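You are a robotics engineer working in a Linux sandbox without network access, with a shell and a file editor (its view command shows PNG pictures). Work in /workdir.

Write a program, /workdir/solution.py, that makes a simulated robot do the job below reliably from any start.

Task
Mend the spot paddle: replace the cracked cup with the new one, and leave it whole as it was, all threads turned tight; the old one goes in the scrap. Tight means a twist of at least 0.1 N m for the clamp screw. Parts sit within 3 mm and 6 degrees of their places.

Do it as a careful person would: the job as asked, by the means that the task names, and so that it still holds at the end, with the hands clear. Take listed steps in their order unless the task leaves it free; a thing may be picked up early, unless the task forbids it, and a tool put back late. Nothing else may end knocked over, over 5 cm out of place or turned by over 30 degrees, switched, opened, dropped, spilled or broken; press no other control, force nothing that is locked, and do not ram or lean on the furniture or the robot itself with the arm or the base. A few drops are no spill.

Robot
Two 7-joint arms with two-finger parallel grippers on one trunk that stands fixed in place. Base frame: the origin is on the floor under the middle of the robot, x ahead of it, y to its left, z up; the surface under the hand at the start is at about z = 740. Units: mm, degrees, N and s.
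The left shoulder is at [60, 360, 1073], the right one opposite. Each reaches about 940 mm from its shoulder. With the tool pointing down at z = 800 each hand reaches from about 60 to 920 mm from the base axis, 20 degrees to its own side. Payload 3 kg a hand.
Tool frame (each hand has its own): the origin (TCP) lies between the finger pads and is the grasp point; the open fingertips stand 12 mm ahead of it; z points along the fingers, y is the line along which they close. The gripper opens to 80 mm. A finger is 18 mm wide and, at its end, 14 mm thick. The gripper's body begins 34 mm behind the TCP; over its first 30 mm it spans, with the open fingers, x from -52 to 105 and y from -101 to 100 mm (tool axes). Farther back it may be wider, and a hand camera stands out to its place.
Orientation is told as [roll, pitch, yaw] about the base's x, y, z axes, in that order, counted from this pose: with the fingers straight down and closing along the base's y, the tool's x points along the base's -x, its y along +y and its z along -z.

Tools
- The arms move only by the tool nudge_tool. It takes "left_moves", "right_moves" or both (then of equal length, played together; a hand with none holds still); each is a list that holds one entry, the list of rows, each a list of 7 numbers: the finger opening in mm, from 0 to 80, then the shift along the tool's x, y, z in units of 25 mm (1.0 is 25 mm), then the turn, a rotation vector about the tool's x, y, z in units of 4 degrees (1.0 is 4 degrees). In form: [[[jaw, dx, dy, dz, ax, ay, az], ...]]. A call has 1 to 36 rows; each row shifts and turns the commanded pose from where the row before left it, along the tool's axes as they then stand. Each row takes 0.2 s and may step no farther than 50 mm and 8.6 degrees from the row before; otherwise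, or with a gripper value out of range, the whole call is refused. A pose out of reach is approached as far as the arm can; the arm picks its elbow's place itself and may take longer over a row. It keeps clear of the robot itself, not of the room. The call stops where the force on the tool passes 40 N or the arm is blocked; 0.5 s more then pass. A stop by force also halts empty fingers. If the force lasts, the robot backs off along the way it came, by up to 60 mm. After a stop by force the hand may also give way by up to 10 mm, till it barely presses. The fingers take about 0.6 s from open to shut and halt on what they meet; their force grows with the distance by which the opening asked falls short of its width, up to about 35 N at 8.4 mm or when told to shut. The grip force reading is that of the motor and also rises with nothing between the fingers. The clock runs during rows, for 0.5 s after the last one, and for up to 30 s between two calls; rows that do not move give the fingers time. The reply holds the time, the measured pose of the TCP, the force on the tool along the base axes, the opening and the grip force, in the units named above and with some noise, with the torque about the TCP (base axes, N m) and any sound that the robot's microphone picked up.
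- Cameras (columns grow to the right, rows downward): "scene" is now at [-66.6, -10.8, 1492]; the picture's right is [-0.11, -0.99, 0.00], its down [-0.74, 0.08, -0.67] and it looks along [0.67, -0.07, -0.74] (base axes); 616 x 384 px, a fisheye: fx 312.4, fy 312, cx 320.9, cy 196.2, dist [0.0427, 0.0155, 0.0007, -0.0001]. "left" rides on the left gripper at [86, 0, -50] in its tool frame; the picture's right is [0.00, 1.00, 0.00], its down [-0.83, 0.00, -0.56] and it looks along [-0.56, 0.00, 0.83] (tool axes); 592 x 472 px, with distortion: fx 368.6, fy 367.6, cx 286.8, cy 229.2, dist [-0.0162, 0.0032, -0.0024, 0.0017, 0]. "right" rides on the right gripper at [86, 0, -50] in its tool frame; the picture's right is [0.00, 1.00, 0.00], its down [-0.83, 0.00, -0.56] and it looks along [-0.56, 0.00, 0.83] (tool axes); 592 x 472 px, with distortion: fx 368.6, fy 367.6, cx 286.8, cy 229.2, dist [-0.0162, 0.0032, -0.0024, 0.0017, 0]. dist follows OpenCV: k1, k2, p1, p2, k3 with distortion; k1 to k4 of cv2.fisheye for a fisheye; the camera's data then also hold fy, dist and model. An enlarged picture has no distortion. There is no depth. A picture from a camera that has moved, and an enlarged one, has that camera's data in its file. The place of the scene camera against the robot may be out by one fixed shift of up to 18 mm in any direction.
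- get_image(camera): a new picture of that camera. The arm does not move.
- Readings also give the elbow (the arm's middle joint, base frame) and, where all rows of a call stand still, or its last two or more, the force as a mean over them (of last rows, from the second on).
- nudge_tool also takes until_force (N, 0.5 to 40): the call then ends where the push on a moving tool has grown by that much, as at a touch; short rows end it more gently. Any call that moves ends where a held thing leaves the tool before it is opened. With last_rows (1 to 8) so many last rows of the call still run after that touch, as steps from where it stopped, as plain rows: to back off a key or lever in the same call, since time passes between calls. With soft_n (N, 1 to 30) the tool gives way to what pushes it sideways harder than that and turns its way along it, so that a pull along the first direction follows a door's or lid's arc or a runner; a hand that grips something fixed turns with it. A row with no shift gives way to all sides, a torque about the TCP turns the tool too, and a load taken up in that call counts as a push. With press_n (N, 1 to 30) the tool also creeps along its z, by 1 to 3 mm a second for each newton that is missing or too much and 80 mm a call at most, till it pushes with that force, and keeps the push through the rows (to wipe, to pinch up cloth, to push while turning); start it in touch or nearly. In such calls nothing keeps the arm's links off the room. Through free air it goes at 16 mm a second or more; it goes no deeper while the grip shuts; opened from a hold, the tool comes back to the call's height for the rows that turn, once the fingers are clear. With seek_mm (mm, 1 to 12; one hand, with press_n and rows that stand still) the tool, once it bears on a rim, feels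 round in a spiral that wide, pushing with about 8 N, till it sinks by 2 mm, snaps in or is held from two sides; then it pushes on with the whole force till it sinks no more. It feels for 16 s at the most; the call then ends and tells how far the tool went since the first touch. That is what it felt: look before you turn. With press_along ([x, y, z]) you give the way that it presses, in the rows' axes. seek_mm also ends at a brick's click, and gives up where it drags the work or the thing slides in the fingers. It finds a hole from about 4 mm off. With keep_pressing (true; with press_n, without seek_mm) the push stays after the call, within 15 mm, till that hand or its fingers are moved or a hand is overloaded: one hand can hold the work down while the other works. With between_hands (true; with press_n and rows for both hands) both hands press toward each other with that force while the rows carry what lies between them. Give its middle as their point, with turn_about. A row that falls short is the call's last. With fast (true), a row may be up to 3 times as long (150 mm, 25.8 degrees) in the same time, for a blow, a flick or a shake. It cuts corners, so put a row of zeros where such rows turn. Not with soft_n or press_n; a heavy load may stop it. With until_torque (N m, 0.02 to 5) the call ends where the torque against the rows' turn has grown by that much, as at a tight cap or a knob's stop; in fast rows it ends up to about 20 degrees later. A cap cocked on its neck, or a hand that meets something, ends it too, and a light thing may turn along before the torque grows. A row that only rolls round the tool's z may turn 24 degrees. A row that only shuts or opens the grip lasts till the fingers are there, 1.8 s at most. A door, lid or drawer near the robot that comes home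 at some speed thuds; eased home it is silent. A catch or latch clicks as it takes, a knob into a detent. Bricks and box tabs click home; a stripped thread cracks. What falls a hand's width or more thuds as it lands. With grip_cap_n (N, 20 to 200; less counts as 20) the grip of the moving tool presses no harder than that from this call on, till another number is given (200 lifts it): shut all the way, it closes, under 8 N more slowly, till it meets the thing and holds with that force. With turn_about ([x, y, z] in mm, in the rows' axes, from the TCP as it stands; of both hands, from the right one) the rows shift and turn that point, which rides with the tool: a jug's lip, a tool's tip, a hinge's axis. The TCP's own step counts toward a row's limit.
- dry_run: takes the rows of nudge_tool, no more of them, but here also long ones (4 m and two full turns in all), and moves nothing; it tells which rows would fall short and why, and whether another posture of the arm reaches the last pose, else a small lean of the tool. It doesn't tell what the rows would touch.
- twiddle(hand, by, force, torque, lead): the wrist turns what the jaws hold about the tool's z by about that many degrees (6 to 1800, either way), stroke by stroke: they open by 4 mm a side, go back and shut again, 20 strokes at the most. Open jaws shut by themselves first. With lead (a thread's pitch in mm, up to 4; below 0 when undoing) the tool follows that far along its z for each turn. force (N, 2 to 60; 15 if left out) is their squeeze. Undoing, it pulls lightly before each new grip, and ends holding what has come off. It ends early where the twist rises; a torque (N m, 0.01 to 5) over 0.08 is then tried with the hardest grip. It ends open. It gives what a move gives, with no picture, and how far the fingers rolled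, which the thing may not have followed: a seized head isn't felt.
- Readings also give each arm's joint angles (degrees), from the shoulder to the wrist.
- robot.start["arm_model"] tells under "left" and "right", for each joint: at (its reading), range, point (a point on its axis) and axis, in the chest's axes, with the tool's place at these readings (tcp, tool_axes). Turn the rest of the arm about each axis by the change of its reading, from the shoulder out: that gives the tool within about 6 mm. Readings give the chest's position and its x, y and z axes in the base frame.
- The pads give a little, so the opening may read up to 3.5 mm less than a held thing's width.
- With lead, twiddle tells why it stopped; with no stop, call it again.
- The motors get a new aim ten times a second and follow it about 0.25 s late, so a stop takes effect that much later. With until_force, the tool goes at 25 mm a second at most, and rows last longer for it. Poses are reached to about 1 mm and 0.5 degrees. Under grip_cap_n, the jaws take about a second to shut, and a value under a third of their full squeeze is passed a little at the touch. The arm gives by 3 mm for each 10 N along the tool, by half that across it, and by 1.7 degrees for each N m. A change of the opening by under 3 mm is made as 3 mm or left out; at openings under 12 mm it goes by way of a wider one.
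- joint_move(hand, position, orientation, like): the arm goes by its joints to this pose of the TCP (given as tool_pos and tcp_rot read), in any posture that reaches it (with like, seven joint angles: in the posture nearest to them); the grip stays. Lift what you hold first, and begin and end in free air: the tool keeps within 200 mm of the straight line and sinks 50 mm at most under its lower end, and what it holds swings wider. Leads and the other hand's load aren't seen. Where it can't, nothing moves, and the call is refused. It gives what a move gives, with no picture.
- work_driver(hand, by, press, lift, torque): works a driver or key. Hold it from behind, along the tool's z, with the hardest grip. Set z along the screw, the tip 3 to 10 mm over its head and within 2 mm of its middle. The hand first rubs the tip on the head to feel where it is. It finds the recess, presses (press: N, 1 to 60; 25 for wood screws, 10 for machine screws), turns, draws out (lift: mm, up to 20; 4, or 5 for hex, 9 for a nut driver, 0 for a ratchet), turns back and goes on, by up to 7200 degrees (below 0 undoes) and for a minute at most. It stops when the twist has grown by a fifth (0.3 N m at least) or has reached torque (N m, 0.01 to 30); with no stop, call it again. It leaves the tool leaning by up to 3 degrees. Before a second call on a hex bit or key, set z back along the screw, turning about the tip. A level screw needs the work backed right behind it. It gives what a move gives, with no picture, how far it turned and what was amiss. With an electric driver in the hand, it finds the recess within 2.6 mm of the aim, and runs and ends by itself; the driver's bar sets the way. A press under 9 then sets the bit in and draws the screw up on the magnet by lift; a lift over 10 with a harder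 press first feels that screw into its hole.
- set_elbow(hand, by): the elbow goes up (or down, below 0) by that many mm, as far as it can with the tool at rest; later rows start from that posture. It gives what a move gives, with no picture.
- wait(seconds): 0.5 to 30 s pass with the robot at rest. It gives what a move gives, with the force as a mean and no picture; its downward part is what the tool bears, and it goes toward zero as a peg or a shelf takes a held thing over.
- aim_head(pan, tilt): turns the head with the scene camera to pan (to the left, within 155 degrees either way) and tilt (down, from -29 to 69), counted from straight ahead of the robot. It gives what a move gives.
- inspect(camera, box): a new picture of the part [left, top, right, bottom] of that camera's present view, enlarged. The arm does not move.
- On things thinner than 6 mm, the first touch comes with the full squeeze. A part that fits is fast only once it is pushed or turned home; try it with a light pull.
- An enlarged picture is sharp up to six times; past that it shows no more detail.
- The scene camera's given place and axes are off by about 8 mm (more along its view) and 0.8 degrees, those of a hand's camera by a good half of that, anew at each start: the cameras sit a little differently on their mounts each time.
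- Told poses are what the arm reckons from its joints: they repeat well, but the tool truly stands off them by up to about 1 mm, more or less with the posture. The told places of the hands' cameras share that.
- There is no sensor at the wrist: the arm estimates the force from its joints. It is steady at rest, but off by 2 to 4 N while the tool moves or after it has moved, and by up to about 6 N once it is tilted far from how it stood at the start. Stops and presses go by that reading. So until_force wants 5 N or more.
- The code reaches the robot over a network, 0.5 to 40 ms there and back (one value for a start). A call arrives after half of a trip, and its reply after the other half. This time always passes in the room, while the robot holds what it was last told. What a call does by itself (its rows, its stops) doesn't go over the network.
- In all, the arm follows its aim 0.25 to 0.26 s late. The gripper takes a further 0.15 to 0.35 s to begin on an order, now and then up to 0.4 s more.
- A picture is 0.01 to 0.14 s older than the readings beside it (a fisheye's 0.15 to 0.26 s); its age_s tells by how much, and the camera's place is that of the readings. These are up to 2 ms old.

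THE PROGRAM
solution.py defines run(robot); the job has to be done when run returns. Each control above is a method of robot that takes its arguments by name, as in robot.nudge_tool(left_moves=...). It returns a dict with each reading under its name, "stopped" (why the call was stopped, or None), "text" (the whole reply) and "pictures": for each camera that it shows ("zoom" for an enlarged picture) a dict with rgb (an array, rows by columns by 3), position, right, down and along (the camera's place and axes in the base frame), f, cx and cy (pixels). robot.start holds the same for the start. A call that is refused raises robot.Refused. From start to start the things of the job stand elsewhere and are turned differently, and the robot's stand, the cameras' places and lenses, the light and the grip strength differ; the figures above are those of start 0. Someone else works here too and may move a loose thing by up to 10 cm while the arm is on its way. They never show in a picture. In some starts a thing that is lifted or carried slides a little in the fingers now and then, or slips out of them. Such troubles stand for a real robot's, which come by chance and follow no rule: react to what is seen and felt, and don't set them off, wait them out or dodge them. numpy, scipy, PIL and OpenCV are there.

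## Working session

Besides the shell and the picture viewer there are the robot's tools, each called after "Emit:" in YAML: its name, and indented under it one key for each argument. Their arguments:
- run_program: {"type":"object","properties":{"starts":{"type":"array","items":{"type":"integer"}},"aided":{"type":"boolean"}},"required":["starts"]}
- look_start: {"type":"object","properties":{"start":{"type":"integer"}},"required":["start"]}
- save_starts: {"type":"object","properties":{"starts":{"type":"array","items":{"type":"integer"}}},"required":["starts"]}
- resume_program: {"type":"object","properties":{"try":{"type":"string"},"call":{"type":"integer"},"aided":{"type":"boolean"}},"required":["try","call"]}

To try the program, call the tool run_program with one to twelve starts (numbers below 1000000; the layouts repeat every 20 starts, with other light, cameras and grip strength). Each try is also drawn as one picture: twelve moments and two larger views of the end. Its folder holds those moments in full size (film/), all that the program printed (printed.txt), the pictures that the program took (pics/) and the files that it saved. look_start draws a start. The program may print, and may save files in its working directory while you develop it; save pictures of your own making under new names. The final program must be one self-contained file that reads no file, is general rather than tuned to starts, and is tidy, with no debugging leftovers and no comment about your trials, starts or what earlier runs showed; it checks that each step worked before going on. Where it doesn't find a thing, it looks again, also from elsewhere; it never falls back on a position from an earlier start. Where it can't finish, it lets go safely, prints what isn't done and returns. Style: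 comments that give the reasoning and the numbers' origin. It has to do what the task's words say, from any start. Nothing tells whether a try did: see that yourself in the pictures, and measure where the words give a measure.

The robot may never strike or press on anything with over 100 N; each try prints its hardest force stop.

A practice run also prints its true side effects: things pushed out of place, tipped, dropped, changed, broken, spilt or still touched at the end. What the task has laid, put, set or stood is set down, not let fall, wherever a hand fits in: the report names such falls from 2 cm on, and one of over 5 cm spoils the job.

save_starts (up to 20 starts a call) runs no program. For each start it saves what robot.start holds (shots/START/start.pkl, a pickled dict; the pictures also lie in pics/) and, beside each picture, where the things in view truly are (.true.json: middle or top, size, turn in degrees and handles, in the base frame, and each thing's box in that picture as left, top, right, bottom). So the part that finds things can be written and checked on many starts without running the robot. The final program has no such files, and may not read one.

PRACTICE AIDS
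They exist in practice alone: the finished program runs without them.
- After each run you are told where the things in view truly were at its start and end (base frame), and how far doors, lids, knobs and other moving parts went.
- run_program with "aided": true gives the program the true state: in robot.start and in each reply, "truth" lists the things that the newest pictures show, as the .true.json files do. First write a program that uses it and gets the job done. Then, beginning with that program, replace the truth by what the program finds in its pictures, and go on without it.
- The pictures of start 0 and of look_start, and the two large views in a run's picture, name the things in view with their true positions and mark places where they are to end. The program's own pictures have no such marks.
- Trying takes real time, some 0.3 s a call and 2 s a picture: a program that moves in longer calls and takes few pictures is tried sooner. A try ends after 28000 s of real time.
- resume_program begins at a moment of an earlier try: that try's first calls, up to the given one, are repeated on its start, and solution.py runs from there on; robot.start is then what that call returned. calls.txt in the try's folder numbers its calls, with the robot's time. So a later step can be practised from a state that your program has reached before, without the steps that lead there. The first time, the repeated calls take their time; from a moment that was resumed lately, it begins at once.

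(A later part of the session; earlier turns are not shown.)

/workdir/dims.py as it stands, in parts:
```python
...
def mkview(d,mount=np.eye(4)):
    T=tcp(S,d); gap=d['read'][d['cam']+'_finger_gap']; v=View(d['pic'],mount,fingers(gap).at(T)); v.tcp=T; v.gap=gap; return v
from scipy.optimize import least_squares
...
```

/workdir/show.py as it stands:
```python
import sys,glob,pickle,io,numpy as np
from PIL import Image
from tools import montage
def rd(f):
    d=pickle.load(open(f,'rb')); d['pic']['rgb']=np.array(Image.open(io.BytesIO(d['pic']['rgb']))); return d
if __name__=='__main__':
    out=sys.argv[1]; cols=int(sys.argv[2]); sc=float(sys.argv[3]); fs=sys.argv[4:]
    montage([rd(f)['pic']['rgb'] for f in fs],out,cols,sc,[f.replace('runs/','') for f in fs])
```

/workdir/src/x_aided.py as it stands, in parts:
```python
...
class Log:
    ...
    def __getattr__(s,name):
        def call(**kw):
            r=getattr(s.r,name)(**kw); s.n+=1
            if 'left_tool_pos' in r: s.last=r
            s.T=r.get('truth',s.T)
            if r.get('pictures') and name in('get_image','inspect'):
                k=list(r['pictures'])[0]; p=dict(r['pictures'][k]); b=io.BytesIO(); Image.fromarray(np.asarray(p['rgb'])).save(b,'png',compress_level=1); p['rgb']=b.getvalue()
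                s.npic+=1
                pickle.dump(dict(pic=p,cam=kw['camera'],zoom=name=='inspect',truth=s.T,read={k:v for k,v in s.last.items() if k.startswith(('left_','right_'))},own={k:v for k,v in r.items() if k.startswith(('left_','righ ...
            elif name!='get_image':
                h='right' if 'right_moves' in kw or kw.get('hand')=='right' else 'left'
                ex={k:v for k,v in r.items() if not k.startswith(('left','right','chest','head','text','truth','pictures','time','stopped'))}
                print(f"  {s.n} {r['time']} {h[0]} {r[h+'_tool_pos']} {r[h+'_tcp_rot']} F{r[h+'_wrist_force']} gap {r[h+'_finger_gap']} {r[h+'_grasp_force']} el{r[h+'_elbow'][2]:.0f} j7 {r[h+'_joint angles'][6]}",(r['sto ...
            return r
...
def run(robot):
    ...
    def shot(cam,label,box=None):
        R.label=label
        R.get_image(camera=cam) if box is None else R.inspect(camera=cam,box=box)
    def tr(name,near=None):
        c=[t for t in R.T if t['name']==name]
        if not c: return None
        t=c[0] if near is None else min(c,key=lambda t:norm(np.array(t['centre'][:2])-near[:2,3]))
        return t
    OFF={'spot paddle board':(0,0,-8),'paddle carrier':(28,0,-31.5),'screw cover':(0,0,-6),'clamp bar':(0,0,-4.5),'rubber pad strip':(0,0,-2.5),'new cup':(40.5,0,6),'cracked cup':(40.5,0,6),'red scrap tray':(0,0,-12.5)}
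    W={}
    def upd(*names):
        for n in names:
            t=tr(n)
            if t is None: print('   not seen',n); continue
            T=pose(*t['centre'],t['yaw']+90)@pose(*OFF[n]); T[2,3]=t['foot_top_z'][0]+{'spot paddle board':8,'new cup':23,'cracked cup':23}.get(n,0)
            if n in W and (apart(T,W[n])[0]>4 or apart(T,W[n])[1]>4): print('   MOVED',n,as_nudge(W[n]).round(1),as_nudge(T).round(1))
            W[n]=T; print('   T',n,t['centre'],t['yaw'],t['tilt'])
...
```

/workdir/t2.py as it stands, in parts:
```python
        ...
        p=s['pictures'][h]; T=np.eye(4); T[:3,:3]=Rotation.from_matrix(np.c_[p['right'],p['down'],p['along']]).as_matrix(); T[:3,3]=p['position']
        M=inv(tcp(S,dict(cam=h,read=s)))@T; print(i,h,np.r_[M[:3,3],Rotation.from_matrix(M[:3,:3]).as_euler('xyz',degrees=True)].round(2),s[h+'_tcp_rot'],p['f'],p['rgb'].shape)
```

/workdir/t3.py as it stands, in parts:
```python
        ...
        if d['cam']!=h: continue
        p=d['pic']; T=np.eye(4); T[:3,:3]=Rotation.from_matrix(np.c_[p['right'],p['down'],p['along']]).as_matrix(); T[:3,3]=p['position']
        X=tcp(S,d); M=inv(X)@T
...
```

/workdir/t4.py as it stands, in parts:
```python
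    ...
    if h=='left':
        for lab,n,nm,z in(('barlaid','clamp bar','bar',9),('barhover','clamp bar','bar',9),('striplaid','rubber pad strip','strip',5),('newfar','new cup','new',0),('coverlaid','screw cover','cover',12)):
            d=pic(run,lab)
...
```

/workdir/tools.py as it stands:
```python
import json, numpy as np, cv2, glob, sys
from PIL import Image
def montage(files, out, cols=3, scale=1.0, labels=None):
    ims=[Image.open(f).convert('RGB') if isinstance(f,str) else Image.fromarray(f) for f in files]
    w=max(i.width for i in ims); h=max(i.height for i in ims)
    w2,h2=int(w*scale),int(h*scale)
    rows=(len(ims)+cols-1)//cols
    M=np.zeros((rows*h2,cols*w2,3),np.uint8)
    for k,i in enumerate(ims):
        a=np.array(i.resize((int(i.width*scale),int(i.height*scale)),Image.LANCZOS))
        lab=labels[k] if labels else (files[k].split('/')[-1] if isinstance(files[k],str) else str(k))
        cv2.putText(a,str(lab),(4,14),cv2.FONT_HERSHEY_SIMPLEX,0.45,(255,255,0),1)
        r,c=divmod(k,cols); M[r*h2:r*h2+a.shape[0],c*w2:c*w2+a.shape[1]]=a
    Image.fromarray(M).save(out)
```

```bash
cd /workdir; mkdir -p old; cp -r src old/src1; cat > src/a_geometry.py <<'E'
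"""Mend the spot paddle: put the new cup in place of the cracked one.

Cover, screws, clamp bar and pad strip come off the carrier's two pins, the
cups are changed, and all goes back in reverse order.  The left hand moves the
flat parts and the new cup; the right one turns the screws with its finger tips
and scraps the old cup.  Things are found by laying their shapes over the hand
cameras' pictures: before each grasp, in the hand, and after letting go.

Units are mm, degrees and N.  Poses are 4 x 4 matrices.
"""
from dataclasses import dataclass
from itertools import product

import cv2
import numpy as np
from scipy.optimize import least_squares
from scipy.spatial.transform import Rotation


class Mishap(Exception):
    """A step did not work, but may when tried again."""


class Trouble(Exception):
    """The job cannot go on."""


# ------------------------------------------------------------------ geometry

inv, norm = np.linalg.inv, np.linalg.norm
random = np.random.default_rng(0)
DOWN = np.diag([-1.0, 1.0, -1.0, 1.0])  # the tool at roll, pitch, yaw = 0


def nudge(v):
    """The pose of a shift v[:3] and a rotation vector v[3:], or a stack of them."""
    v = np.array(v, float)
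    T = np.zeros(v.shape[:-1] + (4, 4))
    T[..., :3, :3] = Rotation.from_rotvec(v[..., 3:], degrees=True).as_matrix()
    T[..., :3, 3], T[..., 3, 3] = v[..., :3], 1
    return T


def as_nudge(T):
    return np.r_[T[:3, 3], Rotation.from_matrix(T[:3, :3]).as_rotvec(degrees=True)]


def pose(x=0.0, y=0.0, z=0.0, yaw=0.0):
    return nudge([x, y, z, 0, 0, yaw])


def turn(x=0.0, y=0.0, z=0.0):
    return nudge([0, 0, 0, x, y, z])


def raised(T, dz):
    return pose(z=dz) @ T


def carry(T, points):
    return points @ T[:3, :3].T + T[:3, 3]


def heading(T):
    """The yaw, read from the y axis, which stays level when a tool pitches."""
    return np.degrees(np.arctan2(-T[0, 1], T[1, 1]))


def tilt(T):
    """The angle between the pose's z axis and the upright."""
    return np.degrees(np.arccos(np.clip(T[2, 2], -1, 1)))


def wrap(angle):
    return (angle + 180) % 360 - 180


def apart(A, B):
    """The distance and the angle between two poses."""
    v = as_nudge(inv(A) @ B)
    return norm(v[:3]), norm(v[3:])
E
cat > src/b_shapes.py <<'E'


# -------------------------------------------------------------------- shapes

class Shape:
    """What a thing shows and what it hides, in its own frame.

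    A row of `edges` is a point, the edge's direction there, the normals of
    the two faces that meet in it, and 1 if it shows only as an outline.
    A row of `spots` is a point on a face, its normal and its colour.
    `solids` are boxes, each a pose and three half sizes.
    """

    def __init__(self, edges=(), spots=(), solids=()):
        self.edges = np.reshape(edges, (-1, 13))
        self.spots = np.reshape(spots, (-1, 7))
        self.solids = list(solids)

    def __add__(self, other):
        return Shape(np.r_[self.edges, other.edges], np.r_[self.spots, other.spots], self.solids + other.solids)

    def at(self, T):
        def moved(rows):
            vectors = rows[:, :-1].reshape(-1, 3) @ T[:3, :3].T
            rows = np.c_[vectors.reshape(len(rows), rows.shape[1] - 1), rows[:, -1]]
            rows[:, :3] += T[:3, 3]
            return rows
        return Shape(moved(self.edges), moved(self.spots), [(T @ S, half) for S, half in self.solids])

    @property
    def points(self):
        return self.edges[:, :3]

    @property
    def middle(self):
        return (self.points.min(0) + self.points.max(0)) / 2

    def room(self, other):
        """The least gap between two shapes; below 0 where they overlap."""
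        return min(np.min(np.max(abs(carry(inv(S), a.points)) - half, axis=1))
                   for a, b in ((self, other), (other, self)) if len(a.edges) for S, half in b.solids)


def union(shapes):
    return sum(shapes, Shape())


def spread(low, high, step):
    """Points about `step` apart that keep half a step off both ends."""
    count = max(2, round((high - low) / step))
    return low + (np.arange(count) + 0.5) * (high - low) / count


def box(x, y, z, colour=None, rounded=0.0, step=3.0):
    low, high = np.transpose([x, y, z]).astype(float)
    middle, half, axes = (low + high) / 2, (high - low) / 2, np.eye(3)
    # A rounded edge has no crease to see; three outlines stand in for it.
    sectors = np.radians([(0, 30), (30, 60), (60, 90)] if rounded else [(0, 90)])
    edges, spots = [], []
    for i, j, k in (0, 1, 2), (1, 2, 0), (2, 0, 1):
        for a, b in product((axes[j], -axes[j]), (axes[k], -axes[k])):
            for first, last in sectors:
                n1, n2, out = (a * np.cos(t) + b * np.sin(t) for t in (first, last, (first + last) / 2))
                corner = middle + (a + b) * (half - rounded) + out * rounded
                edges += [np.r_[corner + axes[i] * s, axes[i], n1, n2, rounded > 0]
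                          for s in spread(rounded - half[i], half[i] - rounded, step)]
        if colour is not None and min(half[j], half[k]) > 4:
            spots += [np.r_[middle + n * half + axes[j] * s + axes[k] * t, n, colour] for n in (axes[i], -axes[i])
                      for s in spread(-half[j], half[j], 3 * step) for t in spread(-half[k], half[k], 3 * step)]
    return Shape(edges, spots, [(pose(*middle), half)])


def tub(x, y, z, wall, colour, rounded=0.0, step=3.0):
    """A box that is open at the top."""
    outer = box(x, y, z, colour, rounded, step)
    (x0, x1), (y0, y1) = np.add([x, y], [wall, -wall])
    rim = box((x0, x1), (y0, y1), z, step=step).edges
    rim = rim[rim[:, 2] == z[1]]
    rim[:, 6:12] = 0, 0, 1, 0, 0, 1
    sides = (x, y, (z[0], z[0] + wall)), ((x[0], x0), y, z), ((x1, x[1]), y, z), (x, (y[0], y0), z), (x, (y1, y[1]), z)
    # The spots on the missing lid stay: through it the tub's own colour shows.
    return Shape(np.r_[outer.edges, rim], outer.spots, [box(*side, step=99).solids[0] for side in sides])


def spokes(count):
    angles = np.arange(count) * 2 * np.pi / count
    return np.c_[np.cos(angles), np.sin(angles), 0 * angles]


def ring(x, y, z, radius, facing=1):
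    """The rim of a hole in a face that looks up (or down)."""
    up = np.array([0, 0, facing])
    return Shape([np.r_[[x, y, z] + radius * out, np.cross(up, out), up, up, 0] for out in spokes(12)])


def rod(x, y, z, radius, step=2.0):
    """The outline of an upright cylinder."""
    rays = spokes(20)
    edges = [np.r_[[x, y, height] + radius * (a + b) / norm(a + b), 0, 0, 1, a, b, 1]
             for a, b in zip(rays, np.roll(rays, 1, 0)) for height in spread(*z, step)]
    return Shape(edges, solids=[(pose(x, y, np.mean(z)), np.array([0.75 * radius, 0.75 * radius, np.ptp(z) / 2]))])


def disc(x, y, z, radius, facing=1):
    """The rim of a cylinder's end."""
    up = np.array([0, 0, facing])
    return Shape([np.r_[[x, y, z] + radius * out, np.cross(up, out), up, out, 0] for out in spokes(20)])
E
cat > src/b_parts.py <<'E'


# ------------------------------------------------- the parts, as they measure

# A colour is log(red / green), log(blue / green) and log(brightness), then how
# far hue and brightness stray with light, shade and gloss.
SLATE, WHITE, STEEL, BLACK, PURPLE, YELLOW, BLUE, RED = range(8)
COLOURS = np.array([(-0.12, 0.03, 4.50, 0.09, 0.7), (0.03, -0.05, 5.15, 0.10, 0.5),
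                    (0.01, -0.02, 4.85, 0.09, 0.9), (0.00, 0.00, 3.55, 0.20, 0.5),
                    (0.43, 0.30, 4.45, 0.30, 0.9), (0.14, -0.68, 4.60, 0.35, 1.0),
                    (-0.38, 0.19, 4.50, 0.20, 0.9), (0.70, -0.05, 4.77, 0.35, 0.9)])

BOARD_TOP = 748  # an 8 mm board on the table at z = 740
PIN_TOP = 63     # above the carrier's foot
PIN_Y, SCREW_Y = 14, 36  # from the middle of the stack


def holes(z, facing=1):
    return union(ring(0, side * y, z, radius, facing) for side in (1, -1) for y, radius in ((PIN_Y, 3.2), (SCREW_Y, 3.5)))


def slat(thickness, colour):
    return box((-11, 11), (-50, 50), (0, thickness), colour) + holes(thickness) + holes(0, -1)


def cup(colour):
    return box((-17.2, 11), (-50, 50), (0, 3), colour) + holes(3) + holes(0, -1) + tub((-93, -17.2), (-36, 36), (-23, 11), 2.8, colour)


def hand(gap):
    """Fingers, body, the box on its back and the camera, in the tool's frame."""
    finger = box((-9.5, 9.5), (0, 14), (-12, 12), step=4) + box((-11, 11), (2, 26), (-35, -12), step=6)
    return (union(finger.at(turn(z=a) @ pose(y=gap / 2)) for a in (0, 180)) + box((-26, 26), (-101, 101), (-110, -34), step=8)
            + box((-56, -26), (-20, 20), (-90, -45), step=12) + box((66, 110), (-20, 20), (-90, -36), step=12))


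# Each part of the stack has its origin on its underside, between the pins.
CARRIER = (box((-103, 47), (-70, 70), (0, 8.5), WHITE, rounded=3.5, step=4) + box((-15, 23), (-52, 52), (8.5, 41), STEEL)
           + rod(0, 0, (23, 45), 8, step=3).at(nudge([0, 0, 24, 0, 90, 0]))
           + union(rod(0, side * PIN_Y, (41, PIN_TOP - 1), 2.5) + ring(0, side * PIN_Y, PIN_TOP, 1.7) + ring(0, side * SCREW_Y, 41, 3)
                   for side in (1, -1)))
COVER = box((-11.1, 11.1), (-50.1, 50.1), (0, 12), PURPLE, rounded=2)
SCREW = (rod(0, 0, (0, 4), 5.5, step=1.3) + disc(0, 0, 4, 5.5) + disc(0, 0, 0, 5.5, -1) + rod(0, 0, (-23, 0), 3) + disc(0, 0, -23, 2.5, -1)
         + Shape(spots=[np.r_[0, 0, z, n, STEEL] for z in (-20, -15, -10, -5, 2) for n in spokes(4)]))
TRAY = tub((-70, 70), (-70, 70), (0, 25), 4, RED, rounded=2, step=5)

# The board, from the middle of its top, bears a stand with two holes for the
# screws, three pairs of rests for the flat parts, and two ledges.
STAND = [pose(-70, y, 25) for y in (-135, -180)]
RESTS = [pose(x, 190, 8) for x in (-8, -65, -122)]
BOARD = (box((-170, 170), (-290, 290), (-8, 0), rounded=2.3, step=10) + box((-78.5, -61.5), (-188.6, -126.4), (0, 25), STEEL)
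         + union(ring(0, 0, 0, 3.3).at(hole) for hole in STAND)
         + union(box((-11, 11), (y - 4, y + 4), (-8, 0), step=4).at(rest) for rest in RESTS for y in (-25, 25))
         + Shape(spots=[(x, y, 0, 0, 0, 1, SLATE) for x in range(-150, 50, 40) for y in (-110, -90, 90, 110, 130)]))
# The leaflet leans back by 36 degrees behind the board; this is as near as it may stand.
LEAFLET = box((0, 20), (-265, 265), (0, 330), step=20).at(nudge([185, 0, -8, 0, 36, 0]))
TABLE = Shape(solids=[(pose(z=BOARD_TOP - 58), np.array([2000, 2000, 50]))])
E
cat > src/c_vision.py <<'E'


# -------------------------------------------------------------------- vision

class View:
    """A picture without distortion, and the pose that it was taken from."""

    def __init__(self, picture, camera, hiding, cast):
        rgb = np.asarray(picture["rgb"], np.uint8)
        self.focal = np.array([picture["f"], picture.get("fy", picture["f"])])
        self.centre = np.array([picture["cx"], picture["cy"]])
        self.size = np.array(rgb.shape[1::-1])
        if picture.get("dist") is not None:
            K = np.r_[np.c_[np.diag(self.focal), self.centre], [[0, 0, 1]]]
            maps = cv2.initUndistortRectifyMap(K, np.array(picture["dist"]), None, K, tuple(self.size), cv2.CV_32FC1)
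            rgb = cv2.remap(rgb, *maps, cv2.INTER_CUBIC, borderMode=cv2.BORDER_REPLICATE)
        self.rgb = cv2.GaussianBlur(rgb.astype(np.float32), (0, 0), 0.7)
        self.pose, self.hiding = camera, hiding  # the latter rides in front of the camera
        red, green, blue = np.moveaxis(np.log(self.rgb + 4), 2, 0)
        self.tints = np.dstack([red - green, blue - green, np.log(self.rgb.mean(2) + 4)]) - np.float32(cast)
        # Most of a picture is flat, so the median slope measures its grain.
        self.grain = float(np.median(norm(np.gradient(self.rgb[::4], axis=1), axis=2)))

    def pixels(self, points, T=np.eye(4)):
        """Where points, given in the frame T, fall in the picture."""
        seen = carry(inv(self.pose) @ T, points)
        return seen[:, :2] / np.maximum(seen[:, 2:], 1) * self.focal + self.centre

    def rays(self, uv):
        """The way through each pixel, in the base frame, for 1 mm of depth."""
        return np.c_[(uv - self.centre) / self.focal, np.ones(len(uv))] @ self.pose[:3, :3].T

    def inside(self, uv):
        return np.all((uv > 4) & (uv < self.size - 5), axis=-1)

    def depths(self, uv, solids):
        """How deep in the picture each pixel meets the first solid."""
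        rays, depths = self.rays(uv).T.astype(np.float32), np.full(len(uv), 5000.0)
        for S, half in solids + self.hiding.solids:
            eye, way = carry(inv(S), self.pose[:3, 3]), np.float32(S[:3, :3].T) @ rays + 1e-9
            # Solids are shrunk a little, or each would hide its own edges.
            a, b = (np.float32(side * (half - 0.7) - eye)[:, None] / way for side in (-1, 1))
            enter, leave = np.minimum(a, b).max(0), np.maximum(a, b).min(0)
            depths = np.where((enter > 0) & (enter < leave), np.minimum(depths, enter), depths)
        return depths

    def shown(self, shape, T, around):
        """The part of a shape that this view can see."""
        eye = carry(inv(T), self.pose[:3, 3])[None]
        solids = [(T @ S, half) for S, half in shape.solids] + around.solids
        kept = []
        for rows in shape.edges, shape.spots:
            rows = rows[facing(rows, eye)[0]]
            uv, depth = self.pixels(rows[:, :3], T), carry(inv(self.pose) @ T, rows[:, :3])[:, 2]
            kept.append(rows[self.inside(uv) & (depth > 0) & (depth < self.depths(uv, solids) + 0.1)])
        return Shape(*kept)

    def tints_at(self, uv):
        u, v = uv.round().astype(int).T
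        return self.tints[v, u]

    def match(self, edges, T, reach):
        """For each edge point the picture's likeliest edge within `reach` pixels.

        Gives its place, the direction across it, and a weight from 0 to 1.
        """
        uv = self.pixels(edges[:, :3], T)
        along = self.pixels(edges[:, :3] + 0.1 * edges[:, 3:6], T) - uv
        along /= norm(along, axis=1, keepdims=True) + 1e-9
        across = along[:, ::-1] * [1, -1]
        if not len(uv):
            return uv, across, np.zeros(0)
        offsets = np.arange(-reach - 1, reach + 1.1, 0.5)
        lines = uv[:, None] + offsets[:, None] * across[:, None]
        profile = sum(cv2.remap(self.rgb, (lines + s * along[:, None]).astype(np.float32), None, cv2.INTER_CUBIC,
                                borderMode=cv2.BORDER_REPLICATE) for s in (-1.5, 0, 1.5)) / 3
        slope = norm(profile[:, 2:] - profile[:, :-2], axis=2)
        before, peak, after = slope[:, :-2], slope[:, 1:-1], slope[:, 2:]
        strength = (peak - 2 * self.grain).clip(0) * ((peak >= before) & (peak > after))
        strength /= strength + 3 * self.grain + 2
        best = np.arange(len(uv)), np.argmax(strength / (1 + 2 * (offsets[2:-2] / reach) ** 2), 1)
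        between = (after - before)[best] / (2 * peak - before - after)[best].clip(1e-6) / 4
        return uv + (offsets[2:-2][best[1]] + between.clip(-0.3, 0.3))[:, None] * across, across, strength[best]


def facing(rows, eyes):
    """For each eye, which edge points or spots are turned its way."""
    def front(k):
        return eyes @ rows[:, k:k + 3].T > np.sum(rows[:, :3] * rows[:, k:k + 3], 1)
    if rows.shape[1] == 7:
        return front(3)
    return np.where(rows[:, 12] > 0, front(6) != front(9), front(6) | front(9))


def likeness(tints, colour):
    """1 for the very colour, 0 at the edge of its range, -1 for another one."""
    colour = COLOURS[np.int_(colour)]
    return (1 - np.sum(((tints - colour[..., :3]) / colour[..., [3, 3, 4]]) ** 2, axis=-1)).clip(-1)


class Judge:
    """Weighs what one view says for or against many poses of a shape at once."""

    def __init__(self, view, shape, around, near=None):
        """With no pose `near`, edges that the things around account for don't count."""
        self.view = view
        if near is not None:
            shape = view.shown(shape, near, around)
        every = 1 + len(shape.edges) // (200 if near is not None else 500)
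        self.edges, self.spots = (random.permutation(rows)[::every] for rows in (shape.edges, shape.spots))
        grid = np.mgrid[2:view.size[1] + 2:4, 2:view.size[0] + 2:4]
        self.depth = view.depths(grid[::-1].reshape(2, -1).T, around.solids).reshape(grid.shape[1:])
        dx, dy = (cv2.Sobel(view.rgb, cv2.CV_32F, *order) for order in ((1, 0), (0, 1)))
        # Sobel's kernel multiplies the slope by 8.
        self.lines = cv2.Canny(np.int16(dx), np.int16(dy), 8 * (1 + view.grain), 8 * (2 + 2 * view.grain), L2gradient=True)
        if near is None:
            known = view.shown(around, np.eye(4), Shape()).edges
            ends = np.stack([view.pixels(known[:, :3] + s * known[:, 3:6]) for s in (-2, 2)], 1)
            cv2.polylines(self.lines, list(ends.round().astype(np.int32)), False, 0, 4)
        # For 8 directions, how far each pixel is from an edge that runs that way.
        runs = np.arctan2(2 * np.sum(dx * dy, 2), np.sum(dx * dx - dy * dy, 2)) / np.pi * 4 + 4
        self.distances = np.array([cv2.distanceTransform(np.uint8((self.lines == 0) | (abs((runs - k + 4) % 8 - 4) > 0.9)),
                                                         cv2.DIST_L2, 3) for k in range(8)])

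    def cast(self, rows, C):
        """The rows seen at the poses C (camera frame): pose, row, place, pixel."""
        i, j = np.nonzero(facing(rows, -np.einsum("nij,ni->nj", C[:, :3, :3], C[:, :3, 3])))
        seen = (C[:, :3, :3] @ rows[:, :3].T)[i, :, j] + C[i, :3, 3]
        uv = (seen[:, :2] / seen[:, 2:].clip(1) * self.view.focal + self.view.centre + 0.5).astype(int)
        keep = np.flatnonzero(self.view.inside(uv))
        keep = keep[seen[keep, 2] < self.depth[uv[keep, 1] // 4, uv[keep, 0] // 4] + 3]
        return i[keep], j[keep], seen[keep], uv[keep]

    def rate(self, poses, slack):
        """The evidence for each pose, if edges may be off by `slack` mm."""
        C = inv(self.view.pose) @ poses
        i, j, seen, uv = self.cast(self.edges, C)
        way = (C[:, :3, :3] @ self.edges[:, 3:6].T)[i, :, j]
        way = way[:, :2] * seen[:, 2:] - seen[:, :2] * way[:, 2:]
        runs = np.round(np.arctan2(way[:, 1], way[:, 0]) / np.pi * 8).astype(int) % 8
        off = self.distances[runs, uv[:, 1], uv[:, 0]] / (2 + slack * self.view.focal[0] / seen[:, 2])
        # Faint edges are often missed, so a miss weighs less than a hit.
        marks = np.bincount(i, (0.7 - off).clip(-0.3), len(poses))
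        i, j, _, uv = self.cast(self.spots, C)
        return marks + np.bincount(i, likeness(self.view.tints_at(uv), self.spots[j, 6]), len(poses))


def scatter(poses, middle, doubt):
    """The poses, each moved at random by about `doubt`, along and about the base's axes."""
    moves = nudge(random.normal(size=(len(poses), 6)) * doubt)
    centres = poses[:, :3, :3] @ middle + poses[:, :3, 3]
    moves[:, :3, 3] += centres - np.einsum("nij,nj->ni", moves[:, :3, :3], centres)
    return moves @ poses


def climb(judges, poses, middle, doubt, climbers):
    """Lets the best poses climb in ever smaller steps, ever fewer of them; best first."""
    doubt = np.array(doubt, float)
    poses = poses[:, None]
    for step in range(14):
        slack = doubt[:3].max()
        marks = np.concatenate([sum(judge.rate(some, slack) for judge in judges)
                                for some in np.array_split(poses.reshape(-1, 4, 4), 1 + poses.size // 8000)]).reshape(poses.shape[:2])
        order = np.argsort(-marks.max(1))[:max(4, int(climbers * 0.8 ** step))]
        best = poses[order, marks.argmax(1)[order]]
        poses = scatter(np.repeat(best, 16, 0), middle, doubt).reshape(-1, 16, 4, 4)
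        poses[:, 0] = best
        doubt *= 0.82
    return best


def adjust(sightings, doubt, around, reaches=(5, 3, 2, 1.5)):
    """Finds the numbers p that lay the shapes' edges on the pictures' edges.

    `sightings` are (view, shape, function from p to the shape's pose);
    `doubt` tells how far from 0 each number may well be.
    """
    p, prior = np.zeros(len(doubt)), np.diag(np.array(doubt, float) ** -2)
    shown = [view.shown(shape, where(p), around).edges for view, shape, where in sightings]
    for reach in reaches:
        errors, slopes, weights = [], [], []
        for (view, _, where), edges in zip(sightings, shown):
            found, across, weight = view.match(edges, where(p), reach)
            off = [np.sum((view.pixels(edges[:, :3], where(q)) - found) * across, 1) for q in (p, *(p + 0.01 * np.eye(len(p))))]
            errors.append(off[0])
            slopes.append((np.transpose(off[1:]) - off[0][:, None]) / 0.01)
            weights.append(weight)
        error, slope, weight = map(np.concatenate, (errors, slopes, weights))
        step = np.zeros(len(p))
        for _ in range(4):
            # Stray matches fade out.  Neighbouring points err alike, so each
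            # counts as if it were good to 1.5 pixels only.
            trust = weight / (1 + ((error + slope @ step) / (0.3 * reach)) ** 2) ** 2 / 1.5 ** 2
            step = -np.linalg.solve(slope.T * trust @ slope + prior, slope.T * trust @ error + prior @ p)
        p += step
    return p


def support(shape, T, views, around):
    """The shares of the edges and of the colours that are seen where they should be."""
    edges, colours = [], []
    for view in views:
        shown = view.shown(shape, T, around)
        found, _, weight = view.match(shown.edges, T, 2)
        edges += list((norm(found - view.pixels(shown.points, T), axis=1) < 1.2) & (weight > 0.1))
        colours += list(likeness(view.tints_at(view.pixels(shown.spots[:, :3], T)), shown.spots[:, 6]) > 0)
    # A glimpse of a few points proves nothing.
    return sum(edges) / max(len(edges), 25), (sum(colours) + 1) / (len(colours) + 1)


def refine(shape, T, views, doubt, around):
    """The pose near T that suits the views best; `doubt` is along and about the base's axes."""
    if max(doubt[:3]) > 1:
        judges = [Judge(view, shape, around, T) for view in views]
        starts = scatter(np.repeat(T[None], 200, 0), shape.middle, doubt)
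        starts[0] = T
        T = climb(judges, starts, shape.middle, np.multiply(doubt, 0.5), 12)[0]
    centre = pose(*carry(T, shape.middle))

    def where(p):
        return centre @ nudge(p) @ inv(centre) @ T
    return where(adjust([(view, shape, where) for view in views], np.minimum(doubt, 3), around))


def search(shape, attitudes, views, around, centre, radius):
    """Poses, best first, for a shape that lies on the things around, within `radius` of a point.

    First guesses put the shape's rim on edges of its colour that nothing else
    accounts for.  `attitudes` are the ways it may lie.
    """
    judges = [Judge(view, shape, around) for view in views]
    clues = []
    for judge in judges:
        view = judge.view
        coloured = np.max([likeness(view.tints, colour) for colour in set(shape.spots[:, 6])], axis=0) > 0
        v, u = np.nonzero((judge.lines > 0) & (cv2.dilate(np.uint8(coloured), np.ones((5, 5))) > 0))
        clues += [(view.pose[:3, 3] + ray * depth, ray) for ray, depth in zip(view.rays(np.c_[u, v]), judge.depth[v // 4, u // 4])]
    clues = np.reshape([(point, ray) for point, ray in clues if norm(point[:2] - centre[:2]) < radius and point[2] < BOARD_TOP + 80], (-1, 2, 3))
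    if not len(clues):
        return []
    count = 5000
    points, rays = clues[random.integers(len(clues), size=count)].transpose(1, 0, 2)
    # Half the guesses lie flat, the others lean on something.
    lean = random.normal(size=(count, 2)) * random.choice([0, 0, 8, 25], (count, 1))
    poses = nudge(np.c_[np.zeros((count, 3)), lean, np.zeros(count)]) @ nudge(np.c_[np.zeros((count, 5)), random.uniform(0, 360, count)])
    poses = poses @ np.array(attitudes)[random.integers(len(attitudes), size=count)]
    rims = np.einsum("nij,nj->ni", poses[:, :3, :3], shape.points[random.integers(len(shape.edges), size=count)])
    heights = rims[:, 2] - np.min(poses[:, 2, :3] @ shape.points[::7].T, axis=1)
    poses[:, :3, 3] = points + rays * (heights / rays[:, 2])[:, None] - rims
    size = np.ptp(shape.points, axis=0).max() / 16
    found = climb(judges, poses, shape.middle, [size, size, size / 2, 4, 4, 8], 60)
    found = [refine(shape, T, views, [1, 1, 1, 2, 2, 2], around) for T in found]
    return sorted(found, key=lambda T: -sum(judge.rate(T[None], 0)[0] for judge in judges))
E
cat > dev.py <<'E'
import sys,glob,pickle,io,os,time,numpy as np,types,cv2
from PIL import Image
from tools import montage
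from show import rd
np.set_printoptions(suppress=True,linewidth=200,precision=2)
def build(files):
    src=''.join(open('/workdir/src/'+f).read() for f in files); open('/workdir/tmp/SRC.py','w').write(src); m=types.ModuleType('S'); sys.modules['S']=m; exec(compile(src,'/workdir/tmp/SRC.py','exec'),m.__dict__); return m
S=build([f for f in sorted(os.listdir('/workdir/src'),key=lambda f:f.replace('b_parts','b_z')) if f[0] in 'abcde' and f.endswith('.py')]); globals().update({k:v for k,v in S.__dict__.items() if not k.startswith('__')})
def pic(run,label):
    f=glob.glob(f'{run}/???_{label}.pkl'); return rd(sorted(f)[-1]) if f else None
RUNS=['runs/023_start100']+sorted(glob.glob('runs/024_*'))
def tcp(d):
    h=d['cam']; T=np.eye(4); T[:3,:3]=Rotation.from_euler('xyz',d['read'][h+'_tcp_rot'],degrees=True).as_matrix(); T[:3,3]=d['read'][h+'_tool_pos']; return T@DOWN
def told(p):
    T=np.eye(4); T[:3,:3]=Rotation.from_matrix(np.c_[p['right'],p['down'],p['along']]).as_matrix(); T[:3,3]=p['position']; return T
def truth(d,name):
    OFF={'spot paddle board':(0,0,8),'paddle carrier':(28,0,0),'screw cover':(0,0,0),'clamp bar':(0,0,0),'rubber pad strip':(0,0,0),'new cup':(40.5,0,23),'cracked cup':(40.5,0,23),'red scrap tray':(0,0,0)}
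    t=[t for t in d['truth'] if t['name']==name]
    if not t: return None
    t=t[0]; return pose(*t['centre'][:2],t['foot_top_z'][0],t['yaw']+90)@pose(*OFF[name])
def mkview(d,mount=None,cast=(0,0,0)):
    T=tcp(d); gap=d['read'][d['cam']+'_finger_gap']; v=View(d['pic'],told(d['pic']) if mount is None else T@mount,hand(gap).at(T),cast); v.tool=T; v.gap=gap; return v
def draw(view,items,around=None,k=1,reach=2):
    im=cv2.resize(np.clip(view.rgb,0,255).astype('uint8'),None,fx=k,fy=k,interpolation=cv2.INTER_CUBIC)
    for shape,T in items:
        e=view.shown(shape,T,around or Shape()).edges
        if not len(e): continue
        uv=view.pixels(e[:,:3],T); f,ac,w=view.match(e,T,reach); ok=(norm(f-uv,axis=1)<1.2)&(w>.1)
        for u,o in zip(uv,ok): cv2.circle(im,tuple(np.round((u*k+(k-1)/2)*16).astype(int)),18,(0,255,0) if o else (255,0,0),-1,cv2.LINE_AA,4)
    return im
OLD,NEW,STRIP,BAR=cup(YELLOW),cup(BLUE),slat(5,BLACK),slat(9,STEEL)
def assembly(names):
    return CARRIER+union(s.at(T) for n,s,T in (('old',OLD,pose(z=41)),('new',NEW,pose(z=41)),('strip',STRIP,pose(z=44)),('bar',BAR,pose(z=49)),('s1',SCREW,pose(0,36,58)),('s2',SCREW,pose(0,-36,58)),('cover',COVER,pose(z=59))) if n in names)
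E
mv src/d_arm.py old/; cat > t5.py <<'E'
from dev import *
A=assembly('old strip bar cover'); out={}
for run in RUNS:
  for h in('right','left'):
    t0=time.time(); ds=[pic(run,f'cal{k}_{h}') for k in 'ABCD']; M=inv(tcp(ds[0]))@told(ds[0]['pic']); vs=[mkview(d,M) for d in ds]
    C0=truth(ds[1],'screw cover')@pose(z=-59)
    floor=Shape(solids=[(pose(z=BOARD_TOP-50),np.array([2000,2000,50]))])
    C=search(A,[np.eye(4)],vs[:1],floor,np.array([500,0]),400)[0]; t1=time.time(); e0=as_nudge(inv(C0)@C)
    C=pose(*C[:2,3],BOARD_TOP,heading(C))
    Ts=[refine(A,C,[v],[8,8,5,.7,.7,1],Shape()) for v in vs]
    P=A.points[::40]
    def f(p): return np.r_[np.concatenate([(v.pixels(P,v.pose@inv(v.pose@nudge(p[:6]))@C@pose(*p[6:]))-v.pixels(P,T)).ravel() for v,T in zip(vs,Ts)])/5,p/[5,5,5,.6,.6,.6,20,20,.5,5]]
    p=least_squares(f,np.zeros(10),loss='soft_l1').x; M=M@nudge(p[:6]); C=C@pose(*p[6:])
    for v in vs: v.pose=v.tool@M
    def wh(v,T,k): return lambda p: v.pose@inv(v.pose@nudge(p[:6]))@T@pose(*p[k:k+4])
    p=adjust([(v,A,wh(v,C,6)) for v in vs]+[(v,BOARD,wh(v,C@pose(30),10)) for v in vs],[4,4,4,.5,.5,.5,3,3,.3,1,3,3,.3,1],Shape(),(5,4,3,2,1.5)); M=M@nudge(p[:6]); B=C@pose(30)@pose(*p[10:]); C=C@pose(*p[6:10])
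    for v in vs: v.pose=v.tool@M
    cast=np.median(np.concatenate([v.tints_at(v.pixels(s[s[:,6]==SLATE,:3],B)) for v in vs for s in [v.shown(BOARD,B,A.at(C)).spots]]),0)-COLOURS[SLATE,:3]
    out[run,h]=M,C,B,cast
    print(run[-3:],h[0],e0,M[:3,3].round(1),as_nudge(inv(C0)@C)[[0,1,2,5]],np.array(support(A,C,vs,Shape())),cast,round(t1-t0,1),round(time.time()-t1,1))
pickle.dump(out,open('tmp/cal.pkl','wb'))
E
python t5.py
```

```text
100 r [ 7.53 -1.9  -4.8   0.52  1.42 -0.14] [ 90.7   4.  -54.9] [ 0.33  0.56  0.12 -0.02] [0.9 0.8] [ 0.01 -0.05  0.13] 0.9 0.6
100 l [ 262.44 -297.3     2.81    0.04   -0.36  140.47] [ 88.5   6.1 -59.9] [ 274.19 -292.51   -0.05  139.94] [0.27 0.63] [ 0.09 -0.15  0.56] 0.8 0.4
101 r [ -2.35   5.07 -12.43  -0.99  14.76   1.24] [ 85.5  -3.3 -47.7] [-0.08  0.32  0.1   0.17] [0.94 0.77] [-0.01 -0.   -0.03] 0.8 0.6
101 l [196.49  87.63  41.26  37.06  17.76  65.14] [ 50.7 -85.1 -47.8] [ 80.53 220.38   0.01 105.59] [0.23 0.11] [-0.01  0.02  0.13] 0.8 0.6
102 r [193.27  11.24  36.11  24.62  25.34  82.  ] [ 33.5  98.5 -45.8] [ 123.25 -157.86    0.03   42.17] [0.34 0.02] [-0.02  0.04 -0.06] 0.8 0.5
102 l [ 209.82 -203.78   28.      4.67   29.06   33.82] [ 92.4 -67.2 -54.4] [290.97 -58.58  -0.03  55.56] [0.3  0.17] [ 0.9  -0.11  0.2 ] 0.8 0.5
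103 r [ 7.78 -2.54 -8.21 -0.18  2.37  0.07] [ 94.1   2.7 -57.1] [-0.06  0.35  0.03  0.05] [0.93 0.73] [-0.04  0.02 -0.16] 0.8 0.6
103 l [175.65 -29.99  54.3   34.4   23.18 130.13] [ 53.4 -68.6 -51.1] [145.2   83.27  -0.05 167.12] [0.41 0.34] [ 0.86 -0.1   0.01] 0.8 0.5
104 r [230.13  30.6   35.36  35.63  12.8   78.3 ] [ 70.1  71.7 -44.3] [ 210.72 -117.81    0.02   55.59] [0.42 0.43] [0.   0.   0.15] 0.9 0.5
104 l [ 204.85 -165.01   49.96  -22.84   25.76 -110.65] [124.6  -0.9 -50.4] [ 251.78 -152.92   -0.03 -111.32] [0.   0.36] [ 1.25 -0.13 -0.08] 0.8 0.5
105 r [189.55  23.84  24.95  -8.38  35.18 -72.55] [ 68.4  68.9 -53. ] [ 184.03 -128.32   -0.03 -102.43] [0.27 0.34] [-0.    0.03  0.13] 0.8 0.6
105 l [157.21  42.21  48.39  -6.97  44.99 -86.06] [ 60.4 -91.  -48.3] [ 95.09 163.79  -0.02 -49.96] [0.28 0.2 ] [ 0.04 -0.01  0.1 ] 0.8 0.6
106 r [183.83 -59.27  48.17  37.06   8.84  80.68] [ 85.4  62.5 -50.6] [ 147.98 -158.46    0.01   66.65] [0.37 0.16] [ 0.21 -0.08  0.01] 0.8 0.5
106 l [ 199.2     6.55   36.58  -15.35   38.71 -102.  ] [114.3 -51.5 -48.6] [207.21 105.54  -0.   -85.07] [0.44 0.52] [ 0.04 -0.02  0.3 ] 0.8 0.5
107 r [ 236.04   10.74   35.13  -25.58   25.44 -103.07] [ 94.3  24.5 -49.1] [ 244.87  -31.85    0.01 -114.14] [0.44 0.34] [-0.02 -0.02  0.03] 0.8 0.5
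107 l [288.3  -24.37  13.26   2.21  29.97 -16.2 ] [125.1  -7.7 -50.1] [326.58  -5.44  -0.02 -14.98] [0. 1.] [ 1.35 -0.12 -0.22] 0.8 0.6
108 r [137.65  57.11  74.96  55.06   0.77 159.28] [ 90.9 -10.7 -50.7] [169.82  40.79  -0.03 166.07] [0.35 0.29] [ 0.1  -0.02  0.12] 0.8 0.6
108 l [159.78  62.93  49.9  -10.88  36.83 -69.64] [ 65.8 -31.5 -43.5] [139.14 118.73   0.06 -56.36] [0.3 0.1] [0.02 0.01 0.06] 0.8 0.5
109 r [ 230.45 -340.71   14.08  -12.57    5.08 -124.87] [ 87.    4.3 -49.9] [ 225.2  -343.63   -0.01 -126.85] [0.56 0.57] [ 0.13 -0.13  0.4 ] 0.8 0.5
109 l [-7.79  1.22  0.84  0.19 -0.06 -0.17] [ 79.    0.  -48.4] [-0.18  0.12  0.13  0.03] [0.94 0.78] [ 0.04 -0.06 -0.  ] 0.8 0.6
110 r [195.42  -7.1   50.2   31.    16.64  77.33] [ 69.6  69.5 -42.5] [ 167.74 -121.56    0.05   57.95] [0.36 0.17] [-0.01  0.03  0.18] 0.8 0.5
110 l [229.45 -19.47  26.55 -20.    30.52 -83.17] [103.5 -27.4 -49.3] [246.89  33.49  -0.03 -75.06] [0.33 0.54] [ 0.07 -0.03  0.14] 0.8 0.5
111 r [358.88   2.62  25.55 -21.43  19.57 -93.89] [ 84.7 -21.9 -49.3] [349.92  79.78   0.02 -83.72] [0.46 0.83] [ 0.15 -0.1   0.46] 0.8 1.7
111 l [403.09  71.37  23.58  24.47  15.1  114.13] [ 86.2   8.7 -50.6] [405.94  41.65  -0.01 114.22] [0.25 0.44] [ 0.12 -0.09  0.49] 0.8 0.5
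112 r [192.24  67.73  28.29  19.89  31.57  92.54] [ 64.8  87.6 -44.9] [187.66 -78.36  -0.01  66.05] [0.52 0.23] [-0.02  0.04  0.1 ] 0.8 0.5
112 l [223.13  -3.72  44.35  31.88  15.5   94.88] [ 84.2 -75.7 -49.9] [205.38 123.79  -0.01 124.42] [0.25 0.36] [-0.03  0.04  0.31] 0.8 0.6
```

```bash
cd /workdir; python - <<'E'
s=open('src/c_vision.py').read()
s=s[:s.index("def search(")]+'''def guesses(judge, shape, colour, attitudes, centre, radius, count):
    """Poses that put a spot of the shape on a pixel of its colour near an unexplained edge."""
    view = judge.view
    v, u = np.nonzero((likeness(view.tints, colour) > 0.2) & (judge.distances.min(0) < 6))
    rays = view.rays(np.c_[u, v])
    points = view.pose[:3, 3] + rays * judge.depth[v // 4, u // 4, None]
    near = np.flatnonzero((norm(points[:, :2] - centre[:2], axis=1) < radius) & (points[:, 2] < BOARD_TOP + 80))
    if not len(near):
        return np.zeros((0, 4, 4))
    near, spins = random.choice(near, count), np.zeros((count, 6))
    spins[:, 5] = random.uniform(0, 360, count)
    poses = nudge(spins) @ attitudes[random.integers(len(attitudes), size=count)]
    spots = shape.spots[shape.spots[:, 6] == colour]
    upper = np.argmax((poses[:, 2, :3] @ spots[:, 3:6].T > 0.5) + random.random((count, len(spots))), axis=1)
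    spots = np.einsum("nij,nj->ni", poses[:, :3, :3], spots[upper, :3])
    # The shape's lowest point is as high as what the pixel would show without it.
    heights = spots[:, 2] - np.min(poses[:, 2, :3] @ shape.points[::7].T, axis=1)
    poses[:, :3, 3] = points[near] + rays[near] * (heights / rays[near, 2])[:, None] - spots
    return poses


def search(shape, attitudes, views, around, centre, radius):
    """The likeliest pose within `radius` of a point, or None; `attitudes` are the ways the shape may lie."""
    judges = [Judge(view, shape, around) for view in views]
    cases = list(product(judges, set(shape.spots[:, 6])))
    poses = np.concatenate([guesses(judge, shape, colour, attitudes, centre, radius, 6000 // len(cases)) for judge, colour in cases])
    if not len(poses):
        return None
    size, lean = np.ptp(shape.points, axis=0).max() / 16, 4 if len(attitudes) > 1 else 0.3
    found = climb(judges, poses, shape.middle, [size, size, size / 2, lean, lean, 8], 60)
    found = [refine(shape, T, views, [1, 1, 1, lean, lean, 2], around) for T in found]
    return max(found, key=lambda T: sum(judge.rate(T[None], 0)[0] for judge in judges))
'''
open('src/c_vision.py','w').write(s)
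s=open('t5.py').read().replace("search(A,[np.eye(4)],vs[:1],floor,np.array([500,0]),400)[0]","search(A,np.eye(4)[None],vs[:1],floor,np.array([500,0]),400)")
open('t5.py','w').write(s)
E
python t5.py
```

```text
100 r [ 7.29 -2.32 -2.71 -0.22  0.01 -0.24] [ 90.7   4.  -54.9] [ 0.32  0.56  0.12 -0.03] [0.9 0.8] [ 0.01 -0.05  0.13] 0.9 0.6
100 l [ -6.51  -5.78 -20.67   0.11  -0.47  -1.43] [ 86.9   4.1 -53.8] [-0.43 -0.11  0.07 -0.36] [0.9  0.77] [ 0.05 -0.05 -0.04] 0.8 0.7
101 r [ 1.53  4.81  0.86  0.22  0.24 -0.07] [ 85.5  -3.3 -47.7] [-0.08  0.32  0.1   0.17] [0.93 0.77] [-0.01 -0.   -0.03] 0.8 0.7
101 l [-6.88 -6.59  2.73  0.17  0.18 -0.41] [ 81.9   3.8 -46.8] [-0.43  0.23  0.09 -0.  ] [0.92 0.84] [-0.02  0.02  0.08] 0.8 0.7
102 r [ 1.05 -1.16 -2.83 -0.05  0.35  0.31] [ 87.9   1.9 -50.7] [ 0.26 -0.47  0.07  0.18] [0.93 0.71] [-0.05  0.05 -0.04] 0.9 0.6
102 l [ 2.42 -1.23  4.77  0.1  -0.34 -0.24] [ 87.4   0.1 -44.1] [ 0.02 -0.41  0.15 -0.31] [0.89 0.81] [ 0.04 -0.    0.05] 0.8 0.6
103 r [ 518.98 -123.78   18.23   -0.61   -0.21   37.18] [ 87.   -4.8 -50.6] [525.08 -95.97  -0.01  40.02] [0.31 0.37] [ 0.11 -0.09  0.42] 0.8 0.4
103 l [ 3.42 -0.32  2.23 -0.59 -0.3   0.25] [ 89.3  -1.3 -48. ] [-0.61  0.43  0.07  0.1 ] [0.91 0.76] [-0.04  0.   -0.13] 0.8 0.6
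104 r [-2.   -1.79  1.65 -0.6   0.63  0.28] [ 85.7   0.3 -46.3] [-0.06  0.12  0.17  0.21] [0.91 0.81] [-0.    0.01  0.  ] 0.8 0.6
104 l [-3.85 -6.95  7.78 -0.54 -0.8  -0.25] [ 80.1   3.1 -41.2] [-0.27 -0.12  0.12 -0.08] [0.9  0.78] [ 0.02 -0.04  0.04] 0.8 0.6
105 r [297.52 177.38  -0.29   0.39   0.87 -77.92] [ 84.7   2.8 -49.2] [295.86 173.75  -0.   -78.32] [0.55 0.57] [ 0.04 -0.02  0.17] 0.8 0.5
105 l [-1.83 -0.23 -2.63 -0.3   0.24 -0.41] [ 87.8  -1.1 -49.3] [-0.23 -0.04  0.05 -0.2 ] [0.87 0.81] [ 0.04 -0.01  0.05] 0.8 0.6
106 r [-2.77  2.31 -0.19  0.39 -0.08 -0.68] [ 82.4  -5.2 -45.6] [-0.49  0.3   0.09 -0.09] [0.89 0.81] [ 0.04 -0.01 -0.02] 0.8 0.6
106 l [-8.37 -3.02 -7.15 -0.14 -0.15 -0.24] [ 81.5  -0.  -54.5] [ 0.22  0.65  0.06 -0.02] [0.91 0.8 ] [ 0.02 -0.01  0.11] 0.8 0.6
107 r [471.81 106.61   1.75   0.45  -0.3    2.3 ] [ 86.   -0.  -49.6] [472.96 106.26  -0.     2.25] [0.4  0.47] [ 0.09 -0.12  0.6 ] 0.8 0.4
107 l [4.47 3.78 5.82 0.37 0.42 0.88] [ 85.3   0.4 -45.6] [ 0.09 -0.26  0.14  0.2 ] [0.94 0.78] [-0.03  0.03 -0.04] 0.8 0.6
108 r [ 3.54 -5.02 -7.36 -0.17 -0.15  0.01] [ 88.8   1.1 -58.4] [-0.09  0.18  0.04  0.13] [0.94 0.78] [-0.03  0.03 -0.06] 0.7 0.6
108 l [-0.99 -6.04 -0.44 -0.34 -0.15 -0.44] [ 86.7   2.4 -50.6] [ 0.33 -0.24  0.01 -0.04] [0.93 0.81] [0.01 0.01 0.04] 0.7 0.6
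109 r [-9.89  1.61  3.75  0.29  0.05 -0.07] [ 78.6   0.3 -45.8] [-0.16 -0.08  0.08  0.16] [0.92 0.75] [ 0.03 -0.05 -0.07] 0.7 0.6
109 l [-7.49  1.28  0.68  0.33 -0.25 -0.17] [ 79.   -0.  -48.4] [-0.18  0.13  0.13  0.05] [0.94 0.78] [ 0.04 -0.06 -0.  ] 0.8 0.6
110 r [ 458.61 -246.96   13.1     0.01    0.39   -9.61] [ 86.9   0.9 -49.5] [ 459.03 -247.06    0.     -9.3 ] [0.59 0.4 ] [ 0.12 -0.05  0.52] 0.8 0.4
110 l [480.17 -24.18  -6.67   0.55  -0.21 171.8 ] [ 86.    0.7 -51.1] [479.87 -22.86  -0.01 172.05] [0.4  0.88] [ 0.15 -0.07  0.55] 0.8 0.4
111 r [ 521.78   83.02   10.24    0.57   -0.76 -127.83] [ 88.3  -0.  -49.5] [ 523.57   85.29    0.01 -127.54] [0.37 0.82] [ 0.13 -0.1   0.36] 0.8 0.4
111 l [-1.43  4.97  0.71 -0.76  0.    0.06] [ 85.1  -3.7 -48.9] [0.06 0.1  0.06 0.03] [0.9  0.74] [-0.02 -0.    0.04] 0.7 0.6
112 r [-5.07 -9.78 -3.91 -0.52  0.08 -0.3 ] [ 82.7   2.7 -53.5] [ 0.08 -0.78  0.01 -0.05] [0.9 0.8] [-0.02  0.04  0.14] 0.8 0.6
112 l [-0.83 -3.08  5.96  0.11 -0.12 -0.24] [ 85.    1.3 -42.3] [0.17 0.19 0.23 0.27] [0.93 0.8 ] [-0.04  0.04  0.24] 0.8 0.6
```

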